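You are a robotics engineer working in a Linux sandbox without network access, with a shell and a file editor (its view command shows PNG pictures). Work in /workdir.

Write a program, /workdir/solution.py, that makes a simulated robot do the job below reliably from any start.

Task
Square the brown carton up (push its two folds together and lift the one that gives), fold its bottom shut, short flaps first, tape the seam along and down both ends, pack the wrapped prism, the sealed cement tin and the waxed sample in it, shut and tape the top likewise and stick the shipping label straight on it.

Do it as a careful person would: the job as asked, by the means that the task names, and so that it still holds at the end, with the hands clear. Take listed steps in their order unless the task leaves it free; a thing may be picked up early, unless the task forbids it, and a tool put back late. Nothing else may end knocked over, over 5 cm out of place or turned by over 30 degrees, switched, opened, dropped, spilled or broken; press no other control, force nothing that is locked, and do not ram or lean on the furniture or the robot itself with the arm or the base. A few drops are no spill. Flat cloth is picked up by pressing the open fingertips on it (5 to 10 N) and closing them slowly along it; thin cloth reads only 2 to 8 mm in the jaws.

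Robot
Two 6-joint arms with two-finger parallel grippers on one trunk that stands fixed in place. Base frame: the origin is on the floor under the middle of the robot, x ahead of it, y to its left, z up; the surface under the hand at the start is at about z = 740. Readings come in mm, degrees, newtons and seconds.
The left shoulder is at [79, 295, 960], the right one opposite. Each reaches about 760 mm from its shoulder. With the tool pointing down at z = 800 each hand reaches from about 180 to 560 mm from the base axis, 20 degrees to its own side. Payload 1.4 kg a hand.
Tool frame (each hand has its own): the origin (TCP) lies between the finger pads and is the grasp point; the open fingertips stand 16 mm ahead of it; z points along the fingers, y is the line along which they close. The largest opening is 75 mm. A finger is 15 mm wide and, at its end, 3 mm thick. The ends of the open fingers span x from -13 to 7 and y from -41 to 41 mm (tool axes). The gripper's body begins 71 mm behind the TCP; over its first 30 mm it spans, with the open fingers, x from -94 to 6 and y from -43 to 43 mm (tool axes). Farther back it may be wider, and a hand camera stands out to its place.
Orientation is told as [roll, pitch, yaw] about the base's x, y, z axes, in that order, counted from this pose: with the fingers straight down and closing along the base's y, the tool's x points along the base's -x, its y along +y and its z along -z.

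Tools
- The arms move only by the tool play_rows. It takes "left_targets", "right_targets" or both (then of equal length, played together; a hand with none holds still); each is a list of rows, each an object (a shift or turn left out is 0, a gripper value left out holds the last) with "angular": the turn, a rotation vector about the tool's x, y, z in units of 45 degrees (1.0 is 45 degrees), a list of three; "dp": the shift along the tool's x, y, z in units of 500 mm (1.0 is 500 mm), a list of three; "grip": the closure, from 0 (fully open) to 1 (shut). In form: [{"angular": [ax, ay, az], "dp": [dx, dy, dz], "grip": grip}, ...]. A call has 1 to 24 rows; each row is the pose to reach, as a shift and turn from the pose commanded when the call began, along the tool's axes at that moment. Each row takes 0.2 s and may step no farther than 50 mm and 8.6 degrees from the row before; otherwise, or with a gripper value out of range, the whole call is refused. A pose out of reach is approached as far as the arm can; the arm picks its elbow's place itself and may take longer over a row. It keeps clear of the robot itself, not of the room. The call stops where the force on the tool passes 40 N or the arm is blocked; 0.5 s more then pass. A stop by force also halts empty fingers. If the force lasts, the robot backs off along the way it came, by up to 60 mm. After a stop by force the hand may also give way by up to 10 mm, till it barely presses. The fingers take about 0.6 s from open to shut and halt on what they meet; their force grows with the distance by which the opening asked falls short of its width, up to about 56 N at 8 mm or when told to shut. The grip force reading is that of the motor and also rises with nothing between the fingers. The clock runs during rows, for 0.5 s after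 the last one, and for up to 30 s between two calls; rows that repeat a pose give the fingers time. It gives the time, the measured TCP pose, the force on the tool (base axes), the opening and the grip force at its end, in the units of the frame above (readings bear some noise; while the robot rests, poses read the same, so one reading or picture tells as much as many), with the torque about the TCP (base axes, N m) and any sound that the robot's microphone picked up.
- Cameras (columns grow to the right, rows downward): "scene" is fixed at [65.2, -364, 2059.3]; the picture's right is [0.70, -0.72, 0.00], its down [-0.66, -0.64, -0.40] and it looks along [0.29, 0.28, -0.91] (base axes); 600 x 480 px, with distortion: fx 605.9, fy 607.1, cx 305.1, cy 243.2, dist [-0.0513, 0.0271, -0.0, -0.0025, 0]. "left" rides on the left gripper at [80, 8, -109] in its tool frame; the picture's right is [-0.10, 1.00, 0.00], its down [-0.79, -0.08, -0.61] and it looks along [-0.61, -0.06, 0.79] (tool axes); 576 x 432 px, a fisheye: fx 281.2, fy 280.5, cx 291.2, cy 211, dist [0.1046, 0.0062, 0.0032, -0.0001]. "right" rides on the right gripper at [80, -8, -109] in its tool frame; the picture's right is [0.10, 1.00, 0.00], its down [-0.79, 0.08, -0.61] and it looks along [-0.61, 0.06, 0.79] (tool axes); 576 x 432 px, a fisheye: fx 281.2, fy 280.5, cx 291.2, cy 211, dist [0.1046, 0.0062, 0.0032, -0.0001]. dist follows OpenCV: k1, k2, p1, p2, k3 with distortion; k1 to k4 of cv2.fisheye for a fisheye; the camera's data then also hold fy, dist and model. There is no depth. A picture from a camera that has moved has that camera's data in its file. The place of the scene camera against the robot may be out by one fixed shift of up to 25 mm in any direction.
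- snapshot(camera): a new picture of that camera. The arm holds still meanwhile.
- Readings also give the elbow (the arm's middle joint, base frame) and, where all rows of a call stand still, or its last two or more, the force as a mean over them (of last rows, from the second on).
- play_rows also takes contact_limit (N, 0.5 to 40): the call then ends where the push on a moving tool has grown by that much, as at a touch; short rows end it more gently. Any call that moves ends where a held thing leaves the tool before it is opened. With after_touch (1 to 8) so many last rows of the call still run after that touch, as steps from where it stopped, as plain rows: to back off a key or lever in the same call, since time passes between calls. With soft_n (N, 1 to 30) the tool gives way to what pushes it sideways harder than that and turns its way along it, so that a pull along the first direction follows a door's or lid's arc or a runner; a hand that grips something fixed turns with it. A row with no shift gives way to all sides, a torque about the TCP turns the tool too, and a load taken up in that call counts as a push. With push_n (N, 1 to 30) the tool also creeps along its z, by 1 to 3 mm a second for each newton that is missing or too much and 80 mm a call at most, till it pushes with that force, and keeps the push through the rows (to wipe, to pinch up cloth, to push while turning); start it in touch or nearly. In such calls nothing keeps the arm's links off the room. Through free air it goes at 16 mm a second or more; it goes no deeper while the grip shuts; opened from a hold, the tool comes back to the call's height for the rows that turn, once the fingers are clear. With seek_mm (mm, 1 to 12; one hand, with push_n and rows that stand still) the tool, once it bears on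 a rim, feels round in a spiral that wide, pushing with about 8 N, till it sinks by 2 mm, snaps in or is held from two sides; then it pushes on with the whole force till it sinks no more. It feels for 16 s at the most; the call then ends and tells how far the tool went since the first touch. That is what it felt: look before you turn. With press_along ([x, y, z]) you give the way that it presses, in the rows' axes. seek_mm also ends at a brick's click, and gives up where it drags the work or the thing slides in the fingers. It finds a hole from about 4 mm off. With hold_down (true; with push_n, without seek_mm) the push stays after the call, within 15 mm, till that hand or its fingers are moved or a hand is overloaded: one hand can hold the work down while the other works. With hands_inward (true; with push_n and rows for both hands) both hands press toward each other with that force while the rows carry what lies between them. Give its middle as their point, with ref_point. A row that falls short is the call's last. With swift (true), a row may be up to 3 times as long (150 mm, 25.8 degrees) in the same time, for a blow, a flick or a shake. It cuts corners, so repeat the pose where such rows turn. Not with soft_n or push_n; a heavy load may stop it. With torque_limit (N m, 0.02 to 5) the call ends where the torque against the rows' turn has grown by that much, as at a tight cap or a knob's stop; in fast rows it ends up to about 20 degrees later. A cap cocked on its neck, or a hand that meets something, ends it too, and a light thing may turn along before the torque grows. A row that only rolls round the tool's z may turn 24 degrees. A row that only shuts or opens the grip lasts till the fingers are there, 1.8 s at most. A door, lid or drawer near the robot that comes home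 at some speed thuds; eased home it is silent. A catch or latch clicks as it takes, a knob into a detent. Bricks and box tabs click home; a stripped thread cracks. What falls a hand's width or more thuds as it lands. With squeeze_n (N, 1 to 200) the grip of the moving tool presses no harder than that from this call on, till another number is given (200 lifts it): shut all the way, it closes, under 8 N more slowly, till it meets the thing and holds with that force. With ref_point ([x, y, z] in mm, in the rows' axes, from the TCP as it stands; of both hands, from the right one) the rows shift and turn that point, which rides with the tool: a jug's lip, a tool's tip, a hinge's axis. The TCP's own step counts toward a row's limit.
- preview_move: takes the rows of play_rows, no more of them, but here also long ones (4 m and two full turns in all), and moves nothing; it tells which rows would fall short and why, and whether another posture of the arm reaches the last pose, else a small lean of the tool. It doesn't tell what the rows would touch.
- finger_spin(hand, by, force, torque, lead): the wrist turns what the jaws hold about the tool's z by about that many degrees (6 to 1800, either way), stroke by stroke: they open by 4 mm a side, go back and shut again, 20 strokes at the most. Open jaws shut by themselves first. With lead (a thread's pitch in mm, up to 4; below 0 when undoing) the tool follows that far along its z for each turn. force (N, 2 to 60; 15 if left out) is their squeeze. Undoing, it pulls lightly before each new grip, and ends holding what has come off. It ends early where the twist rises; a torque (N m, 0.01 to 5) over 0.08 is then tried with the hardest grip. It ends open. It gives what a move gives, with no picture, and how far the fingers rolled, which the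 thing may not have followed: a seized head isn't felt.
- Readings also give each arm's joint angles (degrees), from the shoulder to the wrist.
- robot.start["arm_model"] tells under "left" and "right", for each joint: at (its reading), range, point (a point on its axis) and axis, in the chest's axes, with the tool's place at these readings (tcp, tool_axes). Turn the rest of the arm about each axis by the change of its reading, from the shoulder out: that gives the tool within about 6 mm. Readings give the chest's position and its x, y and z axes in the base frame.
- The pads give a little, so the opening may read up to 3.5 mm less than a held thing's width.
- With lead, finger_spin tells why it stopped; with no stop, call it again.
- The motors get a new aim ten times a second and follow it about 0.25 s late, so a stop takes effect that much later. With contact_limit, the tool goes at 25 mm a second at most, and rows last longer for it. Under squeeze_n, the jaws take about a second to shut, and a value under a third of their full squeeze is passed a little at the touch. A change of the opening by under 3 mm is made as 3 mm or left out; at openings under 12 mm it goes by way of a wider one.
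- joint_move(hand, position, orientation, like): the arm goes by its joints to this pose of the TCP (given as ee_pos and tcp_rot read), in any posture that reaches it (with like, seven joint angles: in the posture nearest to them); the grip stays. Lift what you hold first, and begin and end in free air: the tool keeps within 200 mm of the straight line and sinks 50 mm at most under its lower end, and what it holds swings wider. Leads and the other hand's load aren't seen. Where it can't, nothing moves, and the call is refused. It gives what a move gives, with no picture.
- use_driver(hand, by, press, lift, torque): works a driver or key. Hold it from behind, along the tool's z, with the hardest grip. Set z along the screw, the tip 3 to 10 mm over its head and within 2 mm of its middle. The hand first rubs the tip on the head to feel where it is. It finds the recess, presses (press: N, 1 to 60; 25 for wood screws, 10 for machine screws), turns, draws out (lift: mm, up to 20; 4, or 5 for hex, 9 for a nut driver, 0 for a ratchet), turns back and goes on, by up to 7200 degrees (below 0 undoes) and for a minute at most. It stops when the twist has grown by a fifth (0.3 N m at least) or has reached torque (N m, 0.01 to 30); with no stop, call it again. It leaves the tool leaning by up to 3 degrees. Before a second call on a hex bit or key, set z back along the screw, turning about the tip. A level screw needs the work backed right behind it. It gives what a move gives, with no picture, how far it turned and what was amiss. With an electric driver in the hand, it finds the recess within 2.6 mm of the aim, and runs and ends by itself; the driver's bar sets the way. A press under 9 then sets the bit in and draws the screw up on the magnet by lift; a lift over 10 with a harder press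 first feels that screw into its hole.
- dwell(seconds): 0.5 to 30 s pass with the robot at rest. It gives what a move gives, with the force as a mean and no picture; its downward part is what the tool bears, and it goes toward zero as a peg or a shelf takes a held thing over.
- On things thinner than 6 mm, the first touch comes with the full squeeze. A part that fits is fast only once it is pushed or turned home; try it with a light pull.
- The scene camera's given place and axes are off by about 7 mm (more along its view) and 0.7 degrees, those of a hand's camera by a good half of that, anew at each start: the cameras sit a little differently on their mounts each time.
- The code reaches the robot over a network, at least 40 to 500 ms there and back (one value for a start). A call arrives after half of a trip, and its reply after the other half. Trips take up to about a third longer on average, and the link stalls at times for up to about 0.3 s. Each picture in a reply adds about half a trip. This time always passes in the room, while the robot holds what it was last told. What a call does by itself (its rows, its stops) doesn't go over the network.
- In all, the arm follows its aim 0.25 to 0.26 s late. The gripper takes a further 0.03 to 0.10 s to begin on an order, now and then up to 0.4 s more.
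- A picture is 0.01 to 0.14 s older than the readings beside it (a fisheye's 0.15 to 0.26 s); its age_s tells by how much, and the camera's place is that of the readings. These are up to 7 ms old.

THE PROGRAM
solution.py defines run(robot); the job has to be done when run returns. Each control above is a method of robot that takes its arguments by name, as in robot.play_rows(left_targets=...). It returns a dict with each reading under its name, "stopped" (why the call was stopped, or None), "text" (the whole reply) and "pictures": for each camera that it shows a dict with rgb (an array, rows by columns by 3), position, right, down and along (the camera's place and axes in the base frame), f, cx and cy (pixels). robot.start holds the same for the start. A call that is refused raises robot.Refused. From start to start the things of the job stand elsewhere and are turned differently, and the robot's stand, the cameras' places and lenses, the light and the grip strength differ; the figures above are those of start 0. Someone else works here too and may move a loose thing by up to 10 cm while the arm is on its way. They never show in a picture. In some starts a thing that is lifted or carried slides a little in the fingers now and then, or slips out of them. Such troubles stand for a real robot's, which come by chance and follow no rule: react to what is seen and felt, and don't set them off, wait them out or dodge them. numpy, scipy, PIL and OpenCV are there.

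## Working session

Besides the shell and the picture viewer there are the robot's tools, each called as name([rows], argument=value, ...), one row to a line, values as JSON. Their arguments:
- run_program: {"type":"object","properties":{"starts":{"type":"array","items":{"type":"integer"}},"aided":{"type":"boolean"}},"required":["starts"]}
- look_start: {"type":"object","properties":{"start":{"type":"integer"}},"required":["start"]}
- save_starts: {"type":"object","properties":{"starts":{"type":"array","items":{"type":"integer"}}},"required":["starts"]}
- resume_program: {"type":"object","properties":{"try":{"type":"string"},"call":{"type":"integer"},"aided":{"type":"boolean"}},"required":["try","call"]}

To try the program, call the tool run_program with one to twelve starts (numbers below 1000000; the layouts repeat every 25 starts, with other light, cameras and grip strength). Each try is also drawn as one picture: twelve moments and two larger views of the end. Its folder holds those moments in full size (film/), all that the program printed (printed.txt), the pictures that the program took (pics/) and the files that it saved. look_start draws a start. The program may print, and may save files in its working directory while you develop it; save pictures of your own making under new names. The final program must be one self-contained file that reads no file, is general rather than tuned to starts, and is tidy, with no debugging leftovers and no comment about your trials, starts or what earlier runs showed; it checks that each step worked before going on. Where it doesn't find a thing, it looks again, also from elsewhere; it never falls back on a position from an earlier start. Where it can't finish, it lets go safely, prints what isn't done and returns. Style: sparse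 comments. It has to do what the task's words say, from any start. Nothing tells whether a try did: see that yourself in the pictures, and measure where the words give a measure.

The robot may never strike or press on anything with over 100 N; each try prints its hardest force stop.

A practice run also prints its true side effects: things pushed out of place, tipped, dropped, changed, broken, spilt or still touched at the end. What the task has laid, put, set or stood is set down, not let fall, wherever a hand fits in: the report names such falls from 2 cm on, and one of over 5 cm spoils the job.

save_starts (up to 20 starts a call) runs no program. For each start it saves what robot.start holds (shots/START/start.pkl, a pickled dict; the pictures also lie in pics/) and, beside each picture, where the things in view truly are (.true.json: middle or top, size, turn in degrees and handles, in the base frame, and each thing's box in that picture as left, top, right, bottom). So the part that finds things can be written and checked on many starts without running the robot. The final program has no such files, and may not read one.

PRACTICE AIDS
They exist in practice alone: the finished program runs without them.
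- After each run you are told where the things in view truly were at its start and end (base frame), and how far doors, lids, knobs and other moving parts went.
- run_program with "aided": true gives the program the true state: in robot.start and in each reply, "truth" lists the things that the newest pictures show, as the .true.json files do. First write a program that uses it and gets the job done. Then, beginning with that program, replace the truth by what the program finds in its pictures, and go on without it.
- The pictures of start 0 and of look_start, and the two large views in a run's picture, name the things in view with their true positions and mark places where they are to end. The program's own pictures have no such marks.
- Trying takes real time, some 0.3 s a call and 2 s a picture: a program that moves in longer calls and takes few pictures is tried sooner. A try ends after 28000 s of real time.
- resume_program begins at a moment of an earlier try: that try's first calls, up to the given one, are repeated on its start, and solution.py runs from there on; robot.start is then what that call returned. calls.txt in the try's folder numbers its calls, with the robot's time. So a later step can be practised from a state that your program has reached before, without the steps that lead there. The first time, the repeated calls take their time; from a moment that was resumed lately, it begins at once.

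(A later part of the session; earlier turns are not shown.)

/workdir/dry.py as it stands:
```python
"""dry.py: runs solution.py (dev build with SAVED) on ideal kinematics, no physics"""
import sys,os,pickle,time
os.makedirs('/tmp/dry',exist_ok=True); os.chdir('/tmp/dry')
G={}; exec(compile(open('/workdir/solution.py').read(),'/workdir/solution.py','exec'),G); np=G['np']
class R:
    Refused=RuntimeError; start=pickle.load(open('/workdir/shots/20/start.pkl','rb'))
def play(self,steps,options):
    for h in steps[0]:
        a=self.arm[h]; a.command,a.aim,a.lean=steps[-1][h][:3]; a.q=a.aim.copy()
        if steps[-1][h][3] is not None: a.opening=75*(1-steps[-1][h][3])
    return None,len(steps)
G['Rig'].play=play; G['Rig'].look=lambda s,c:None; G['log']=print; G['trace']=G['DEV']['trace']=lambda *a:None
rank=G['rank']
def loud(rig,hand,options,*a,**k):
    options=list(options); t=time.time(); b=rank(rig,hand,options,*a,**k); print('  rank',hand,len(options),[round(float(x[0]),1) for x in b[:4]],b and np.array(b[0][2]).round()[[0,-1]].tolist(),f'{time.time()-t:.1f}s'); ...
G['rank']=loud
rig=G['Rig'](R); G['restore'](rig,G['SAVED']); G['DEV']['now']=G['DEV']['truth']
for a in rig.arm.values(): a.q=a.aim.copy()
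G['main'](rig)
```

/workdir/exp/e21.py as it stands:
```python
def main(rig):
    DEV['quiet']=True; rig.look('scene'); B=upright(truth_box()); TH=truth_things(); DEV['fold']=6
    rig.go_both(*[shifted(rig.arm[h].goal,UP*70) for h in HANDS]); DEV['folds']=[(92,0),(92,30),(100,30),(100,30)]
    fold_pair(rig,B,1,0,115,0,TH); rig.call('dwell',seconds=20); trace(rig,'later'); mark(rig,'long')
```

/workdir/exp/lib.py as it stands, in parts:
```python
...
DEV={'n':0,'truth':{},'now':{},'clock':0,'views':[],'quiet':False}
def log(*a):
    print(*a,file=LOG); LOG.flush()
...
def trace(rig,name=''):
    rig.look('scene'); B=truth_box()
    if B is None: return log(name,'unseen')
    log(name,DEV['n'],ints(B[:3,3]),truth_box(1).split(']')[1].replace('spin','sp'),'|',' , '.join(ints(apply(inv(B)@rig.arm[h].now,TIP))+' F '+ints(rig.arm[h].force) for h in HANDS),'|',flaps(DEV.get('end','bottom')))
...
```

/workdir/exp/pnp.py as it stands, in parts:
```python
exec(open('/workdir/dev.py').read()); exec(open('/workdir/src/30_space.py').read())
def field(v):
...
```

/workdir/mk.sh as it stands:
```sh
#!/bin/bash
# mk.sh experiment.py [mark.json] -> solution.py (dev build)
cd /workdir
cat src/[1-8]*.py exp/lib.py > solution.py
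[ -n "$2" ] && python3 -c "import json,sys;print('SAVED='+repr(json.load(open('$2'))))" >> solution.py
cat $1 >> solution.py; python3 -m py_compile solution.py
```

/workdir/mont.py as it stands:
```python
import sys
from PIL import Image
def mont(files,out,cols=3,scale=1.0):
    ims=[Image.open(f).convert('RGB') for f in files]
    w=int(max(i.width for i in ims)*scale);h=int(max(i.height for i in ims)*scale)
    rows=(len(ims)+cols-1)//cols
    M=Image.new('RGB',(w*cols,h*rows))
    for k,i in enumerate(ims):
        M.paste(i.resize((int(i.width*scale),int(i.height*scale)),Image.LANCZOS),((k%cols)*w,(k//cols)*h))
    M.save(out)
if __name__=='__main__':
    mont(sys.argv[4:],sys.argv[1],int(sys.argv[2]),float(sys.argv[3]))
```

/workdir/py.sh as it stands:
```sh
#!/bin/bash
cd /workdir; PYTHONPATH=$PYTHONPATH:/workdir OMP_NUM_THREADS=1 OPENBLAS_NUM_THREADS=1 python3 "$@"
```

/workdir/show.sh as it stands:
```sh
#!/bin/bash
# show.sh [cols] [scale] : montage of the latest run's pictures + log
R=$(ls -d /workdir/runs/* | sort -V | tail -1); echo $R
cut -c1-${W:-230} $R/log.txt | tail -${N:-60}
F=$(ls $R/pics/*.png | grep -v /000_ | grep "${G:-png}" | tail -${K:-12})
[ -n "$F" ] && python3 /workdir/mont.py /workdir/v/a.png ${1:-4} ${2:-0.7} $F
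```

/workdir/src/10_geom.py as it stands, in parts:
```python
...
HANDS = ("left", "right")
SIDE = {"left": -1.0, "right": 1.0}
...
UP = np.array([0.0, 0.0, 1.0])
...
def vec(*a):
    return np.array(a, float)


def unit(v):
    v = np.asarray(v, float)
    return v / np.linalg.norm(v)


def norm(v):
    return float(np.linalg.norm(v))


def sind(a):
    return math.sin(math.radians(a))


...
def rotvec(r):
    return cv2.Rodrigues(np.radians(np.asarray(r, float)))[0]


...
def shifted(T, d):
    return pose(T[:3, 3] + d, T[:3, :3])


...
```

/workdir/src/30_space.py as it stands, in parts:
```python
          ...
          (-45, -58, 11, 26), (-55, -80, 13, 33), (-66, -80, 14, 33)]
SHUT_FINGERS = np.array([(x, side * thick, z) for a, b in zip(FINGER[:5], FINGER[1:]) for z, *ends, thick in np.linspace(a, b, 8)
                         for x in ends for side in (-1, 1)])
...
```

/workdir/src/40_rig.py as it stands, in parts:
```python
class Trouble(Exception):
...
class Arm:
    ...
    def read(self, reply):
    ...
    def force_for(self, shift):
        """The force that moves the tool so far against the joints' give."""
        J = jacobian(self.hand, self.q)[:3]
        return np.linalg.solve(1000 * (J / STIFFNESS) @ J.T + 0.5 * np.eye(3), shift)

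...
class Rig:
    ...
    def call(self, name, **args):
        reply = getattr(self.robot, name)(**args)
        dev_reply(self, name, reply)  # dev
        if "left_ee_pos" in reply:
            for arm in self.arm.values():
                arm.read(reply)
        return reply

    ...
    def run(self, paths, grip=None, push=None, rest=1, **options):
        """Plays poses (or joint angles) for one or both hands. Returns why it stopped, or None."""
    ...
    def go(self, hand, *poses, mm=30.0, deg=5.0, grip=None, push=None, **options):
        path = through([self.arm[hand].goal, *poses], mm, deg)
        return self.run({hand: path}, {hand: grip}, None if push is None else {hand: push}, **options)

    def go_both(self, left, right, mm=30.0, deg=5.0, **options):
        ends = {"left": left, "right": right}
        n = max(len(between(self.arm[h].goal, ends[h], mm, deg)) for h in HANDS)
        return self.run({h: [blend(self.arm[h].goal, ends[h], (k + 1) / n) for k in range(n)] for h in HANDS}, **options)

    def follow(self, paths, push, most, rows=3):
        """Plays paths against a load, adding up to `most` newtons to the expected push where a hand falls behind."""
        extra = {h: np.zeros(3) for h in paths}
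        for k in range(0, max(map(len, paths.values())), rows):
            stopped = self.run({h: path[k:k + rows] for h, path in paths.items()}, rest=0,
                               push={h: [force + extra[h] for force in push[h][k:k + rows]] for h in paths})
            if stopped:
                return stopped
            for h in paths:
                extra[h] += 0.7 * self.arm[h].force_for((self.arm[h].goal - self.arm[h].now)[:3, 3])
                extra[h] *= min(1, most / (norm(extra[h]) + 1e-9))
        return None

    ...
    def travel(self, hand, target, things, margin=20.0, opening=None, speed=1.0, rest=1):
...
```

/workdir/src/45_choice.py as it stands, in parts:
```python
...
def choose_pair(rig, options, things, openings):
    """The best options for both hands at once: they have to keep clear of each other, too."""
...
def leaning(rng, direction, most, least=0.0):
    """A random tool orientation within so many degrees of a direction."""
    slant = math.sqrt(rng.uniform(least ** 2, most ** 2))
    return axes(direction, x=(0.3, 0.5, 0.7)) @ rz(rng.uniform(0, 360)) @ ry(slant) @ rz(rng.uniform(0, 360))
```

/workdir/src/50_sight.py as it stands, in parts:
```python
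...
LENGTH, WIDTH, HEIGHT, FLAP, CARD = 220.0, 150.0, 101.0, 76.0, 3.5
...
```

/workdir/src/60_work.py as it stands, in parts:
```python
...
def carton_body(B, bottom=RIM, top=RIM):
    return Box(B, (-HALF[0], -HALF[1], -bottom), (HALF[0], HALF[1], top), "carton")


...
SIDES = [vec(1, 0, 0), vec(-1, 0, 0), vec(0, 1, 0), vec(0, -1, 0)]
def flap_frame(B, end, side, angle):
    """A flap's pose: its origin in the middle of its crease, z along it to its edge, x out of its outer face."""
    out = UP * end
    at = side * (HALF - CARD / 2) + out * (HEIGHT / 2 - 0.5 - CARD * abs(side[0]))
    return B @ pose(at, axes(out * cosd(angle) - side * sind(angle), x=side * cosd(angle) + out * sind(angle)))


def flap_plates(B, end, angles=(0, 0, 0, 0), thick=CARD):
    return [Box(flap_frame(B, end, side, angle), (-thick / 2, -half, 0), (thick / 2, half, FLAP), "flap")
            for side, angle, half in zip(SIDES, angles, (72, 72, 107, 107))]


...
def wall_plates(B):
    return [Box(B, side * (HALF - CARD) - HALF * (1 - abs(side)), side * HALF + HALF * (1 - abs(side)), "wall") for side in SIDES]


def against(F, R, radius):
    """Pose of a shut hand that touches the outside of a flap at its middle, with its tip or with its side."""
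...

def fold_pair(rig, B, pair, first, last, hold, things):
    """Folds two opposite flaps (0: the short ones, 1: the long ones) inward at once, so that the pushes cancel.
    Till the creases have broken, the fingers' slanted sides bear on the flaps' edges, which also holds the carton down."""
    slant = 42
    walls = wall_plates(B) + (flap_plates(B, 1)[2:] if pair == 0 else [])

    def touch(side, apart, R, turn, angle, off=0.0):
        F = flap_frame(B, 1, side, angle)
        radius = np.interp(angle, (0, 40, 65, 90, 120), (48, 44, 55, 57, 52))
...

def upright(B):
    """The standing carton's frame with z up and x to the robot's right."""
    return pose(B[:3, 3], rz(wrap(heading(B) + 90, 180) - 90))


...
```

resume_program(try="066_start20", call=115, aided=true)

```text
start 20: the program ran to its end; ended at 258 s after 24 calls; force stops 0; side effects: none; picture: runs/070_start20/film.png
truly, at the start (base frame, mm): brown carton middle [463.0, -23.0, 742.0], turned -74.0 degrees; wrapped prism middle [385.0, 274.0, 760.0], turned -79.0 degrees; brown carton inside top [420.0, -35.0, 818.0], turned -74.0 degrees; sealed cement tin middle [476.0, 202.0, 760.0], turned -155.0 degrees; waxed sample middle [526.0, 292.0, 760.0], turned -165.0 degrees; shipping label middle [624.0, 200.0, 815.0], turned -95.0 degrees; brown carton left bottom flap middle [371.0, -13.0, 748.0], turned to 0.0 degrees (shut 90.0, open 0.0); brown carton front bottom flap middle [377.0, -48.0, 742.0], turned to 0.0 degrees (shut 90.0, open 0.0); brown carton left wall middle [453.0, 11.0, 748.0], turned to 2.0 degrees (shut 90.0, open 0.0); brown carton back bottom flap middle [419.0, -191.0, 751.0], turned to 0.0 degrees (shut 90.0, open 0.0); brown carton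 back wall middle [505.0, -167.0, 751.0], turned to 178.0 degrees (shut 90.0, open 0.0); brown carton left top flap middle [534.0, 35.0, 748.0], turned to 0.0 degrees (shut 90.0, open 0.0); brown carton front top flap middle [548.0, 2.0, 742.0], turned to 0.0 degrees (shut 90.0, open 0.0); label feeder middle [650.0, 198.0, 777.0], turned -95.0 degrees; brown carton back top flap middle [590.0, -142.0, 751.0], turned to 0.0 degrees (shut 90.0, open 0.0)
truly, at the end (base frame, mm): brown carton middle [400.0, -33.0, 866.0], turned -106.0 degrees; wrapped prism middle [385.0, 274.0, 760.0], turned -79.0 degrees; brown carton inside top [474.0, -55.0, 911.0], turned -106.0 degrees; sealed cement tin middle [476.0, 202.0, 760.0], turned -155.0 degrees; waxed sample middle [526.0, 292.0, 760.0], turned -165.0 degrees; shipping label middle [624.0, 200.0, 815.0], turned -95.0 degrees; brown carton front bottom flap middle [414.0, -37.0, 953.0], turned to 21.6 degrees (shut 90.0, open 0.0); brown carton back bottom flap middle [519.0, -75.0, 943.0], turned to 47.3 degrees (shut 90.0, open 0.0); brown carton right bottom flap middle [454.0, -129.0, 914.0], turned to 89.6 degrees (shut 90.0, open 0.0); brown carton left bottom flap middle [492.0, 13.0, 914.0], turned to 89.2 degrees (shut 90.0, open 0.0); brown carton back wall middle [546.0, -83.0, 866.0], turned to 92.6 degrees (shut 90.0, open 0.0); brown carton right wall middle [442.0, -165.0, 866.0], turned to 87.4 degrees (shut 90.0, open 0.0); brown carton left wall middle [504.0, 49.0, 866.0], turned to 87.4 degrees (shut 90.0, open 0.0); brown carton front top flap middle [399.0, -33.0, 778.0], turned to -1.3 degrees (shut 90.0, open 0.0); brown carton back top flap middle [545.0, -82.0, 778.0], turned to 1.6 degrees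 (shut 90.0, open 0.0); brown carton right top flap middle [441.0, -165.0, 782.0], turned to -0.0 degrees (shut 90.0, open 0.0)
truly, parts that move: brown carton left bottom flap turns from 90 (shut) to 0 (open) degrees: 0 at the start, 0 to 89.8 on the way, 89.2 at the end; brown carton front bottom flap turns from 90 (shut) to 0 (open) degrees: 0 at the start, -1.5 to 45.7 on the way, 21.6 at the end; brown carton left wall turns from 90 (shut) to 0 (open) degrees: 2 at the start, 2 to 90.5 on the way, 87.4 at the end; brown carton back bottom flap turns from 90 (shut) to 0 (open) degrees: 0 at the start, 0 to 90.1 on the way, 47.3 at the end; brown carton back wall turns from 90 (shut) to 0 (open) degrees: 178 at the start, 89.5 to 178 on the way, 92.6 at the end; brown carton left top flap turns from 90 (shut) to 0 (open) degrees: 0 at the start, 0 to 1.2 on the way, 1.2 at the end; brown carton front top flap turns from 90 (shut) to 0 (open) degrees: 0 at the start, -6.4 to 0.7 on the way, -1.3 at the end; brown carton back top flap turns from 90 (shut) to 0 (open) degrees: 0 at the start, 0 to 11.1 on the way, 1.6 at the end
```

```bash
cd /workdir && K=4 ./show.sh 4 0.6
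```

```text
/workdir/runs/070_start20
fold 1 14.2
 122 433 -62 866  yaw -91.7 sp 180.0 tip 0.0 th 90.2 | 43 96 -101 F -3 2 0 , -8 -114 -96 F 4 1 1 | 87 88 0 0
 124 424 -49 866  yaw -98.3 sp 180.0 tip 0.0 th 87.8 | 35 64 -94 F -4 -4 2 , -9 -88 -90 F 8 2 4 | 87 88 21 16
 126 430 -57 866  yaw -103.8 sp 180.0 tip 0.0 th 88.0 | 19 67 -83 F -8 2 3 , -11 -72 -85 F 8 1 1 | 88 88 20 29
 128 433 -60 866  yaw -104.4 sp 180.0 tip 0.0 th 88.0 | 19 65 -80 F -10 3 4 , -10 -65 -90 F 10 0 2 | 88 88 24 32
 130 433 -60 866  yaw -104.4 sp 180.0 tip 0.0 th 88.0 | 18 63 -73 F -12 3 6 , -9 -62 -91 F 10 0 2 | 88 88 33 32
 132 434 -60 866  yaw -104.4 sp 180.0 tip 0.0 th 88.0 | 14 61 -70 F -11 3 8 , -8 -55 -89 F 8 0 6 | 88 88 40 39
 134 444 -62 866  yaw -104.5 sp 179.8 tip -0.0 th 87.4 | 14 61 -68 F -8 2 10 , 5 -18 -61 F 1 0 4 | 90 89 43 87
 136 445 -62 866  yaw -104.5 sp 179.7 tip -0.0 th 87.4 | 14 60 -66 F -8 0 11 , 10 -8 -56 F 0 -2 5 | 90 90 46 90
in 92 0 137 445 -62 866  yaw -104.5 sp 179.7 tip -0.0 th 87.4 | 14 60 -66 F -8 0 11 , 10 -8 -56 F 0 -2 5 | 90 90 46 90
rest 139 473 -58 866  yaw -106.3 sp -180.0 tip 0.0 th 87.4 | 33 86 -92 F 2 -3 1 , -2 -11 -98 F -2 -2 0 | 90 89 22 47
Traceback (most recent call last):
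  File "solution.py", line 1206, in run
    try: main(rig)
         ~~~~^^^^^
  File "solution.py", line 1312, in main
    fold_pair(rig,B,1,0,115,0,TH); rig.call('dwell',seconds=20); trace(rig,'later'); mark(rig,'long')
    ~~~~~~~~~^^^^^^^^^^^^^^^^^^^^
  File "solution.py", line 1127, in fold_pair
    if first < 35: raise Trouble("not folded")  # dev
                   ^^^^^^^^^^^^^^^^^^^^^^^^^^^
<run_path>.Trouble: not folded
```

View /workdir/v/a.png

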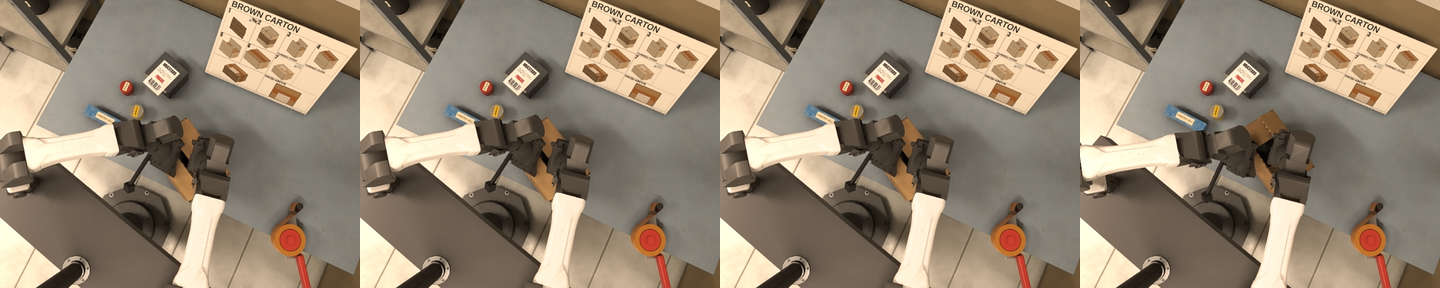

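```bash
cd /workdir
python3 - <<'E'
s=open('/workdir/src/60_work.py').read()
a=s.index("def fold_pair"); b=s.index("def upright")
s=s[:a]+'''class Folder:
    """A shut hand at one flap."""

    def __init__(self, hand, side, R, turn):
        self.hand, self.side, self.R, self.turn = hand, side, R, turn

    def on_flap(self, B, angle, off=0.0, radius=None):
        F = flap_frame(B, 1, self.side, angle)
        radius = radius or np.interp(angle, (0, 30, 90, 120), (54, 60, 60, 52))
        return shifted(against(F, rotvec(self.turn * min(1, angle / 100)) @ self.R, radius), F[:3, 0] * off)

    def on_wall(self, B, off=0.0):
        F = flap_frame(B, 1, self.side, 0)
        return shifted(against(shifted(F, -UP * FLAP), self.R, FLAP - 16), F[:3, 0] * off)

    def force(self, B, angle, rest=0.0):
        moment = np.interp(angle, (20, 45, 90), (0.48, 0.36, 0.32)) * np.clip((angle - rest) / (14 + rest / 2), 0, 1)
        return -flap_frame(B, 1, self.side, angle)[:3, 0] * moment * (0.68 if self.side[0] else 1) / 0.058


def folders(rig, B, pair, last, things):
    """A hand for each of two opposite flaps (0: the short ones, 1: the long ones), the farther one first."""
    walls = wall_plates(B) + (flap_plates(B, 1)[2:] if pair == 0 else [])

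    def options(sign, h):
        best = unit(B[:3, 1] * 0.15 - SIDE[h] * B[:3, 0] * (0.6, 0.75)[pair] - UP)
        for _ in range(400):
            end, turn = leaning(rig.rng, best, (12, 22)[pair]), vec(*rig.rng.normal(0, 9, 2), 0)
            one = Folder(h, SIDES[2 * pair] * SIDE[h] * sign, rotvec(-turn) @ end, turn)
            overhang = max(0, one.R[:, 2] @ B[:3, :3] @ one.side)
            steps = [(T, walls) for T in (one.on_wall(B), one.on_flap(B, 0, 15), one.on_flap(B, 50), one.on_flap(B, last))]
            yield 15 * norm(end[:, 2] - best) + norm(turn) / 8 + 15 * overhang, steps, one

    cost, found = min((choose_pair(rig, functools.partial(options, sign), things, dict.fromkeys(HANDS, 0))
                       for sign in (1, -1)[:pair + 1]), key=lambda b: b[0])
    log("fold", pair, round(cost, 1))  # dev
    if found is None:
        raise Trouble("the flaps are out of reach")
    return sorted(found.values(), key=lambda one: -one.side.sum())


def break_flap(rig, B, one, stop, last):
    """Folds one flap while the other hand keeps the carton from sliding. Returns the carton's pose as that hand feels it."""
    arm, post, out = rig.arm[one.hand], rig.arm[stop], B[:3, :3] @ one.side
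    stand, began, extra, angle, now = post.aim, post.now, np.zeros(3), 0.0, B
    for _ in range(16):
        lag = (arm.goal - arm.now)[:3, 3]
        extra = limited(extra + 0.7 * arm.force_for(lag), 5)
        angles = np.minimum(angle + np.arange(1, 4) * (4.5 if norm(lag) < 8 else 1), last)
        forces = [one.force(now, a) + extra for a in angles]
        rig.run({one.hand: [one.on_flap(now, a) for a in angles], stop: [stand]}, rest=0,
                push={one.hand: forces, stop: [out * max(0, -f @ out + 0.3 * f[2]) for f in forces]})
        angle, now = angles[-1], shifted(B, out * ((post.now - began)[:3, 3] @ out))
        if angle == last:
            break
    return now


def fold_pair(rig, B, pair, last, hold, things):
    one, two = folders(rig, B, pair, last, things)
    for f, radius in ((one, None), (two, 20)):
        rig.travel(f.hand, f.on_flap(B, 0, 15, radius), things + [carton_body(B)], opening=0)
    rig.go_both(**{one.hand: one.on_flap(B, 0), two.hand: two.on_flap(B, 0, 0, 20)}, mm=5)
    DEV['chunk'] = DEV.get('fold', 0)  # dev
    B = break_flap(rig, B, one, two.hand, 90)
    DEV['chunk'] = 0; trace(rig, "first")  # dev
    rig.go(one.hand, one.on_flap(B, 70), one.on_flap(B, 45, 10), one.on_flap(B, 0, 15), one.on_wall(B, 15), mm=12)
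    rig.go(two.hand, two.on_flap(B, 0, 10, 20), two.on_flap(B, 0, 10), mm=12)
    rig.go_both(**{one.hand: one.on_wall(B), two.hand: two.on_flap(B, 0)}, mm=5)
    DEV['chunk'] = DEV.get('fold', 0)  # dev
    B = break_flap(rig, B, two, one.hand, 90)
    DEV['chunk'] = 0; trace(rig, "second")  # dev
    rig.go(two.hand, two.on_flap(B, 70), two.on_flap(B, 45, 10), mm=12)
    rig.go(one.hand, one.on_wall(B, 15), one.on_flap(B, 0, 15), one.on_flap(B, 45, 10), mm=12)
    for last, hold in DEV.get("folds") or [(last, hold)]:
        angles = np.arange(last, 45, -5)[::-1]
        rig.follow({f.hand: [f.on_flap(B, a) for a in angles] for f in (one, two)},
                   {f.hand: [f.force(B, a, 45) for a in angles] for f in (one, two)}, 3, 4)
        trace(rig, f"in {last} {hold}")  # dev
        rig.call("dwell", seconds=hold)
        rig.run({f.hand: [f.on_flap(B, a, (last - a) / 4) for a in np.linspace(last, last * 0.55, 8)] for f in (one, two)})
        trace(rig, "rest")  # dev
    rig.go_both(*[shifted(rig.arm[h].goal, UP * 65 + SIDE[h] * B[:3, 0] * 40) for h in HANDS])


'''+s[b:]
open('/workdir/src/60_work.py','w').write(s)
s=open('/workdir/src/10_geom.py').read()
s=s.replace('''def sind(a):''','''def limited(v, most):
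    return v * min(1, most / (norm(v) + 1e-9))


def sind(a):''')
open('/workdir/src/10_geom.py','w').write(s)
s=open('/workdir/src/40_rig.py').read()
s=s.replace('''                extra[h] += 0.7 * self.arm[h].force_for((self.arm[h].goal - self.arm[h].now)[:3, 3])
                extra[h] *= min(1, most / (norm(extra[h]) + 1e-9))
''','''                extra[h] = limited(extra[h] + 0.7 * self.arm[h].force_for((self.arm[h].goal - self.arm[h].now)[:3, 3]), most)
''')
open('/workdir/src/40_rig.py','w').write(s)
s=open('/workdir/src/30_space.py').read()
s=s.replace("np.array([(x, side * thick, z) for a, b","np.array([(max(x, -14), side * thick, z) for a, b")
open('/workdir/src/30_space.py','w').write(s)
E
sed -i "s/DEV\['folds'\]=.*/DEV['folds']=[(94,20),(100,30)]/" exp/e21.py; ./mk.sh exp/e21.py runs/066_start20/mark_short.json && ./py.sh dry.py 2>&1 | tail -6
```

```text
    G['main'](rig)
    ~~~~~~~~~^^^^^
  File "/workdir/solution.py", line 1350, in main
    fold_pair(rig,B,1,0,115,0,TH); rig.call('dwell',seconds=20); trace(rig,'later'); mark(rig,'long')
    ~~~~~~~~~^^^^^^^^^^^^^^^^^^^^
TypeError: fold_pair() takes 6 positional arguments but 7 were given
```

resume_program(try="066_start20", call=115, aided=true)

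```text
start 20: the program ran to its end; ended at 233 s after 2 calls; force stops 0; side effects: none; picture: runs/071_start20/film.png
truly, at the start (base frame, mm): brown carton middle [463.0, -23.0, 742.0], turned -74.0 degrees; wrapped prism middle [385.0, 274.0, 760.0], turned -79.0 degrees; brown carton inside top [420.0, -35.0, 818.0], turned -74.0 degrees; sealed cement tin middle [476.0, 202.0, 760.0], turned -155.0 degrees; waxed sample middle [526.0, 292.0, 760.0], turned -165.0 degrees; shipping label middle [624.0, 200.0, 815.0], turned -95.0 degrees; brown carton left bottom flap middle [371.0, -13.0, 748.0], turned to 0.0 degrees (shut 90.0, open 0.0); brown carton front bottom flap middle [377.0, -48.0, 742.0], turned to 0.0 degrees (shut 90.0, open 0.0); brown carton left wall middle [453.0, 11.0, 748.0], turned to 2.0 degrees (shut 90.0, open 0.0); brown carton back bottom flap middle [419.0, -191.0, 751.0], turned to 0.0 degrees (shut 90.0, open 0.0); brown carton back wall middle [505.0, -167.0, 751.0], turned to 178.0 degrees (shut 90.0, open 0.0); brown carton left top flap middle [534.0, 35.0, 748.0], turned to 0.0 degrees (shut 90.0, open 0.0); brown carton front top flap middle [548.0, 2.0, 742.0], turned to 0.0 degrees (shut 90.0, open 0.0); label feeder middle [650.0, 198.0, 777.0], turned -95.0 degrees; brown carton back top flap middle [590.0, -142.0, 751.0], turned to 0.0 degrees (shut 90.0, open 0.0)
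truly, at the end (base frame, mm): brown carton middle [356.0, -60.0, 866.0], turned -92.0 degrees; brown carton inside top [432.0, -63.0, 911.0], turned -92.0 degrees; waxed sample middle [526.0, 292.0, 760.0], turned -165.0 degrees; shipping label middle [624.0, 200.0, 815.0], turned -95.0 degrees; brown carton right bottom flap middle [430.0, -136.0, 915.0], turned to 87.0 degrees (shut 90.0, open 0.0); brown carton left bottom flap middle [435.0, 11.0, 915.0], turned to 88.0 degrees (shut 90.0, open 0.0); brown carton front bottom flap middle [355.0, -60.0, 955.0], turned to -1.5 degrees (shut 90.0, open 0.0); brown carton back bottom flap middle [509.0, -64.0, 955.0], turned to 0.0 degrees (shut 90.0, open 0.0); brown carton right wall middle [429.0, -174.0, 866.0], turned to 90.5 degrees (shut 90.0, open 0.0); brown carton left wall middle [436.0, 50.0, 866.0], turned to 90.5 degrees (shut 90.0, open 0.0); brown carton back wall middle [509.0, -64.0, 866.0], turned to 89.5 degrees (shut 90.0, open 0.0); brown carton right top flap middle [429.0, -174.0, 782.0], turned to -0.0 degrees (shut 90.0, open 0.0); brown carton left top flap middle [436.0, 49.0, 782.0], turned to 1.2 degrees (shut 90.0, open 0.0); brown carton front top flap middle [356.0, -60.0, 778.0], turned to 0.7 degrees (shut 90.0, open 0.0); brown carton back top flap middle [509.0, -64.0, 778.0], turned to 1.0 degrees (shut 90.0, open 0.0); label feeder middle [650.0, 198.0, 777.0], turned -95.0 degrees
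truly, parts that move: brown carton left bottom flap turns from 90 (shut) to 0 (open) degrees: 0 at the start, 0 to 88 on the way, 88 at the end; brown carton front bottom flap turns from 90 (shut) to 0 (open) degrees: 0 at the start, -1.5 to 0 on the way, -1.5 at the end; brown carton left wall turns from 90 (shut) to 0 (open) degrees: 2 at the start, 2 to 90.5 on the way, 90.5 at the end; brown carton back bottom flap turns from 90 (shut) to 0 (open) degrees: 0 at the start, 0 to 0 on the way, 0 at the end; brown carton back wall turns from 90 (shut) to 0 (open) degrees: 178 at the start, 89.5 to 178 on the way, 89.5 at the end; brown carton left top flap turns from 90 (shut) to 0 (open) degrees: 0 at the start, 0 to 1.2 on the way, 1.2 at the end; brown carton front top flap turns from 90 (shut) to 0 (open) degrees: 0 at the start, 0 to 0.7 on the way, 0.7 at the end; brown carton back top flap turns from 90 (shut) to 0 (open) degrees: 0 at the start, 0 to 1 on the way, 1 at the end
```

```bash
cd /workdir && K=4 ./show.sh 4 0.6
```

```text
/workdir/runs/071_start20
Traceback (most recent call last):
  File "solution.py", line 1244, in run
    try: main(rig)
         ~~~~^^^^^
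  File "solution.py", line 1350, in main
    fold_pair(rig,B,1,0,115,0,TH); rig.call('dwell',seconds=20); trace(rig,'later'); mark(rig,'long')
    ~~~~~~~~~^^^^^^^^^^^^^^^^^^^^
TypeError: fold_pair() takes 6 positional arguments but 7 were given
```

View /workdir/v/a.png

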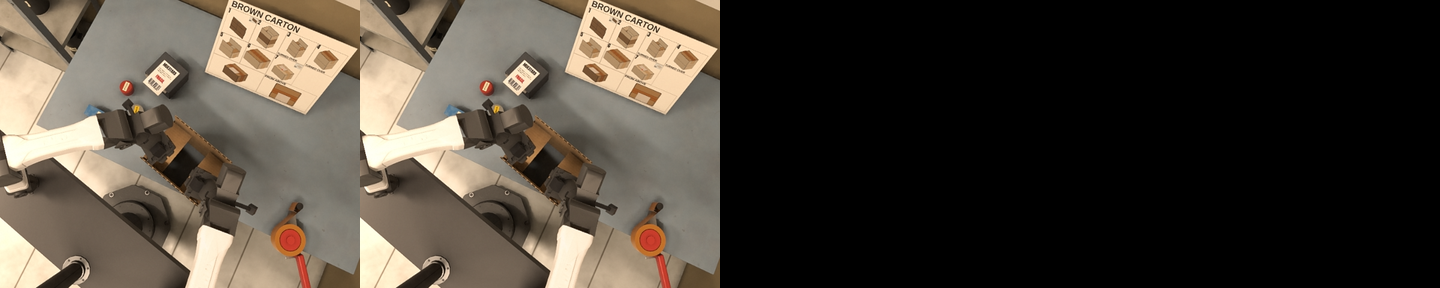

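```bash
cd /workdir && sed -i "s/fold_pair(rig,B,1,0,115,0,TH); rig.call('dwell',seconds=20)/fold_pair(rig,B,1,95,0,TH); rig.call('dwell',seconds=10)/" exp/e21.py; ./mk.sh exp/e21.py runs/066_start20/mark_short.json && ./py.sh dry.py 2>&1 | tail -2
```

```text
            ~~~~~~~^^^^^^^^^^^^^^^^^^
AttributeError: type object 'R' has no attribute 'dwell'
```

resume_program(try="066_start20", call=115, aided=true)

```text
start 20: the program ran to its end; ended at 380 s after 88 calls; force stops 0; side effects: ship carton front bottom is still touched; picture: runs/072_start20/film.png
truly, at the start (base frame, mm): brown carton middle [463.0, -23.0, 742.0], turned -74.0 degrees; wrapped prism middle [385.0, 274.0, 760.0], turned -79.0 degrees; brown carton inside top [420.0, -35.0, 818.0], turned -74.0 degrees; sealed cement tin middle [476.0, 202.0, 760.0], turned -155.0 degrees; waxed sample middle [526.0, 292.0, 760.0], turned -165.0 degrees; shipping label middle [624.0, 200.0, 815.0], turned -95.0 degrees; brown carton left bottom flap middle [371.0, -13.0, 748.0], turned to 0.0 degrees (shut 90.0, open 0.0); brown carton front bottom flap middle [377.0, -48.0, 742.0], turned to 0.0 degrees (shut 90.0, open 0.0); brown carton left wall middle [453.0, 11.0, 748.0], turned to 2.0 degrees (shut 90.0, open 0.0); brown carton back bottom flap middle [419.0, -191.0, 751.0], turned to 0.0 degrees (shut 90.0, open 0.0); brown carton back wall middle [505.0, -167.0, 751.0], turned to 178.0 degrees (shut 90.0, open 0.0); brown carton left top flap middle [534.0, 35.0, 748.0], turned to 0.0 degrees (shut 90.0, open 0.0); brown carton front top flap middle [548.0, 2.0, 742.0], turned to 0.0 degrees (shut 90.0, open 0.0); label feeder middle [650.0, 198.0, 777.0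], turned -95.0 degrees; brown carton back top flap middle [590.0, -142.0, 751.0], turned to 0.0 degrees (shut 90.0, open 0.0)
truly, at the end (base frame, mm): brown carton middle [207.0, -81.0, 800.0], turned -99.0 degrees; wrapped prism middle [385.0, 274.0, 760.0], turned -79.0 degrees; sealed cement tin middle [476.0, 202.0, 760.0], turned -155.0 degrees; waxed sample middle [526.0, 292.0, 760.0], turned -165.0 degrees; shipping label middle [624.0, 200.0, 815.0], turned -95.0 degrees; brown carton left bottom flap middle [251.0, -40.0, 898.0], turned to 87.5 degrees (shut 90.0, open 0.0); brown carton back bottom flap middle [266.0, -133.0, 937.0], turned to 30.7 degrees (shut 90.0, open 0.0); brown carton left wall middle [285.0, 2.0, 870.0], turned to 88.5 degrees (shut 90.0, open 0.0); brown carton back wall middle [330.0, -127.0, 880.0], turned to 91.5 degrees (shut 90.0, open 0.0); brown carton back top flap middle [381.0, -115.0, 808.0], turned to 0.2 degrees (shut 90.0, open 0.0); brown carton left top flap middle [334.0, 13.0, 801.0], turned to 1.0 degrees (shut 90.0, open 0.0); brown carton front bottom flap middle [178.0, -98.0, 877.0], turned to 35.4 degrees (shut 90.0, open 0.0); brown carton right bottom flap middle [230.0, -181.0, 860.0], turned to 87.0 degrees (shut 90.0, open 0.0); brown carton right wall middle [252.0, -211.0, 810.0], turned to 88.5 degrees (shut 90.0, open 0.0); brown carton front top flap middle [258.0, -69.0, 728.0], turned to -0.7 degrees (shut 90.0, open 0.0); label feeder middle [650.0, 198.0, 777.0], turned -95.0 degrees
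truly, parts that move: brown carton left bottom flap turns from 90 (shut) to 0 (open) degrees: 0 at the start, 0 to 90 on the way, 87.5 at the end; brown carton front bottom flap turns from 90 (shut) to 0 (open) degrees: 0 at the start, -1.5 to 61.7 on the way, 35.4 at the end; brown carton left wall turns from 90 (shut) to 0 (open) degrees: 2 at the start, 2 to 92.4 on the way, 88.5 at the end; brown carton back bottom flap turns from 90 (shut) to 0 (open) degrees: 0 at the start, 0 to 90.3 on the way, 30.7 at the end; brown carton back wall turns from 90 (shut) to 0 (open) degrees: 178 at the start, 87.6 to 178 on the way, 91.5 at the end; brown carton left top flap turns from 90 (shut) to 0 (open) degrees: 0 at the start, -2.6 to 4.3 on the way, 1 at the end; brown carton front top flap turns from 90 (shut) to 0 (open) degrees: 0 at the start, -0.7 to 11.4 on the way, -0.7 at the end; brown carton back top flap turns from 90 (shut) to 0 (open) degrees: 0 at the start, -3.9 to 1.4 on the way, 0.2 at the end
```

```bash
cd /workdir && G=xx ./show.sh 4 0.6
```

```text
/workdir/runs/072_start20
fold 1 24.7
 123 434 -68 868  yaw -93.0 sp -179.1 tip 0.0 th 88.0 | 2 84 -72 F -6 2 0 , -31 -64 -103 F 8 2 2 | 87 88 4 24
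 125 434 -70 867  yaw -93.9 sp -179.3 tip -0.0 th 88.0 | 2 84 -72 F -5 3 -1 , -29 -65 -103 F 7 2 2 | 87 88 4 24
 127 434 -72 868  yaw -95.1 sp -179.1 tip -0.0 th 87.9 | 1 85 -72 F -4 1 0 , -29 -67 -104 F 6 1 2 | 87 88 4 22
 129 434 -75 869  yaw -96.7 sp -178.3 tip 0.0 th 87.9 | 2 85 -72 F -4 2 0 , -30 -67 -104 F 6 2 2 | 87 88 4 22
 131 428 -81 868  yaw -99.8 sp -178.6 tip 0.0 th 87.9 | 1 86 -69 F -3 1 -1 , -31 -66 -105 F 7 1 2 | 88 88 3 24
 133 426 -84 868  yaw -101.8 sp -178.6 tip 0.0 th 88.0 | 1 86 -68 F -3 2 -1 , -31 -62 -104 F 6 0 3 | 88 88 3 26
 135 425 -85 868  yaw -102.3 sp -179.0 tip 0.0 th 88.0 | 0 85 -68 F -4 2 0 , -31 -60 -103 F 8 0 4 | 88 88 3 28
 137 424 -86 867  yaw -102.5 sp -179.5 tip 0.1 th 88.0 | -1 85 -68 F -5 2 0 , -31 -55 -100 F 8 0 3 | 88 88 3 33
 139 424 -85 866  yaw -101.5 sp -180.0 tip -0.0 th 87.4 | -2 85 -68 F -5 0 0 , -30 -49 -97 F 8 0 4 | 88 88 3 40
 141 424 -85 866  yaw -101.5 sp -180.0 tip -0.0 th 87.4 | -3 84 -68 F -5 1 0 , -29 -40 -91 F 8 0 4 | 89 88 3 50
 143 424 -85 866  yaw -101.5 sp -180.0 tip -0.0 th 87.4 | -2 84 -68 F -5 1 1 , -27 -25 -77 F 6 0 4 | 89 88 3 69
 145 424 -85 866  yaw -101.5 sp -180.0 tip -0.0 th 87.4 | -2 85 -68 F -2 1 0 , -26 -22 -68 F 5 -1 4 | 89 88 3 77
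 147 424 -86 866  yaw -101.3 sp -180.0 tip -0.0 th 87.4 | -1 86 -68 F -2 2 1 , -28 -16 -53 F 0 -1 6 | 90 90 2 90
first 148 424 -86 866  yaw -101.4 sp -179.9 tip -0.0 th 87.4 | -1 86 -68 F -2 2 1 , -28 -16 -53 F 0 -1 6 | 90 90 2 90
 153 427 -86 869  yaw -100.4 sp 178.4 tip 0.1 th 87.4 | -19 75 -94 F -10 2 0 , -61 -94 -34 F 10 -1 -1 | 89 88 12 46
 155 427 -86 868  yaw -100.0 sp 178.5 tip -0.0 th 87.4 | -18 75 -94 F -8 3 0 , -62 -94 -35 F 10 1 1 | 89 88 12 46
 157 426 -87 868  yaw -100.0 sp 178.7 tip 0.0 th 87.4 | -14 74 -98 F -7 2 0 , -61 -94 -34 F 8 0 1 | 89 88 12 46
 159 426 -87 868  yaw -100.0 sp 178.7 tip 0.0 th 87.4 | -9 73 -100 F -8 3 1 , -61 -94 -34 F 8 0 0 | 89 88 13 46
 161 431 -91 868  yaw -97.2 sp 178.6 tip 0.0 th 87.4 | -12 74 -92 F -8 3 1 , -61 -95 -36 F 8 -1 0 | 89 88 14 51
 163 432 -91 868  yaw -97.2 sp 178.6 tip 0.1 th 87.5 | -11 64 -99 F -9 2 2 , -61 -94 -36 F 9 1 0 | 89 88 24 52
 165 404 -89 866  yaw -93.5 sp -180.0 tip -0.1 th 87.4 | -25 -5 -108 F -1 1 0 , -60 -99 -28 F 3 2 0 | 89 88 12 48
 167 391 -89 873  yaw -93.6 sp -174.3 tip -0.4 th 87.4 | -25 5 -95 F 0 0 3 , -60 -120 -12 F 2 0 0 | 89 88 13 46
 169 390 -89 873  yaw -93.6 sp -174.1 tip -0.6 th 87.4 | -23 6 -93 F -2 1 0 , -60 -135 -11 F 2 0 -1 | 89 88 13 46
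 171 398 -90 869  yaw -93.6 sp -177.5 tip -0.8 th 87.4 | -21 2 -94 F -1 0 7 , -60 -126 -24 F 2 0 0 | 89 88 16 46
 173 398 -91 869  yaw -93.5 sp -177.8 tip -1.2 th 87.4 | -20 -1 -94 F 0 2 9 , -62 -126 -24 F 1 1 -2 | 89 88 18 46
 175 396 -91 868  yaw -93.6 sp -178.1 tip -1.1 th 87.4 | -19 -5 -92 F 0 1 10 , -62 -127 -25 F 1 1 0 | 89 88 22 46
 177 392 -91 868  yaw -93.7 sp -177.6 tip -1.2 th 87.4 | -19 -11 -88 F 0 1 11 , -62 -132 -24 F 1 0 0 | 89 88 28 45
 179 391 -90 867  yaw -93.6 sp -178.5 tip -1.2 th 87.4 | -19 -12 -87 F 0 1 13 , -62 -133 -28 F 1 0 -1 | 89 88 29 44
 181 388 -89 866  yaw -93.3 sp -178.6 tip -0.9 th 87.4 | -19 -16 -83 F 2 2 14 , -60 -135 -29 F 2 1 0 | 89 88 34 40
 183 363 -84 864  yaw -93.6 sp -177.1 tip -0.9 th 87.4 | -20 -38 -55 F 2 -2 8 , -57 -162 -26 F 1 0 -1 | 88 89 59 20
second 184 363 -84 864  yaw -93.6 sp -177.1 tip -0.9 th 87.4 | -20 -38 -55 F 2 -2 8 , -57 -162 -26 F 1 0 -1 | 88 89 59 20
in 94 20 190 367 -88 864  yaw -94.9 sp -177.2 tip -1.0 th 91.4 | -21 -28 -74 F -8 10 21 , -36 -101 -71 F 6 -2 13 | 87 88 34 31
rest 193 355 -90 864  yaw -101.0 sp -176.4 tip -1.4 th 91.2 | -32 -27 -99 F 0 0 -1 , -53 -104 -98 F -4 0 -1 | 87 88 28 35
in 100 30 197 330 -86 864  yaw -112.3 sp -177.2 tip -0.9 th 92.4 | -39 -60 -50 F 1 2 11 , -63 -96 -27 F 3 -4 5 | 89 88 61 16
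rest 200 337 -92 864  yaw -111.5 sp -177.7 tip -0.5 th 92.0 | -42 -36 -97 F 0 0 -1 , -76 -105 -99 F -3 -1 -1 | 88 88 35 30
later 203 268 -104 840  yaw -98.9 sp -146.8 tip -15.6 th 88.5 | -142 -171 -77 F 0 0 -2 , -82 -254 -45 F 0 1 -1 | 87 88 35 31
MARK long 203
```

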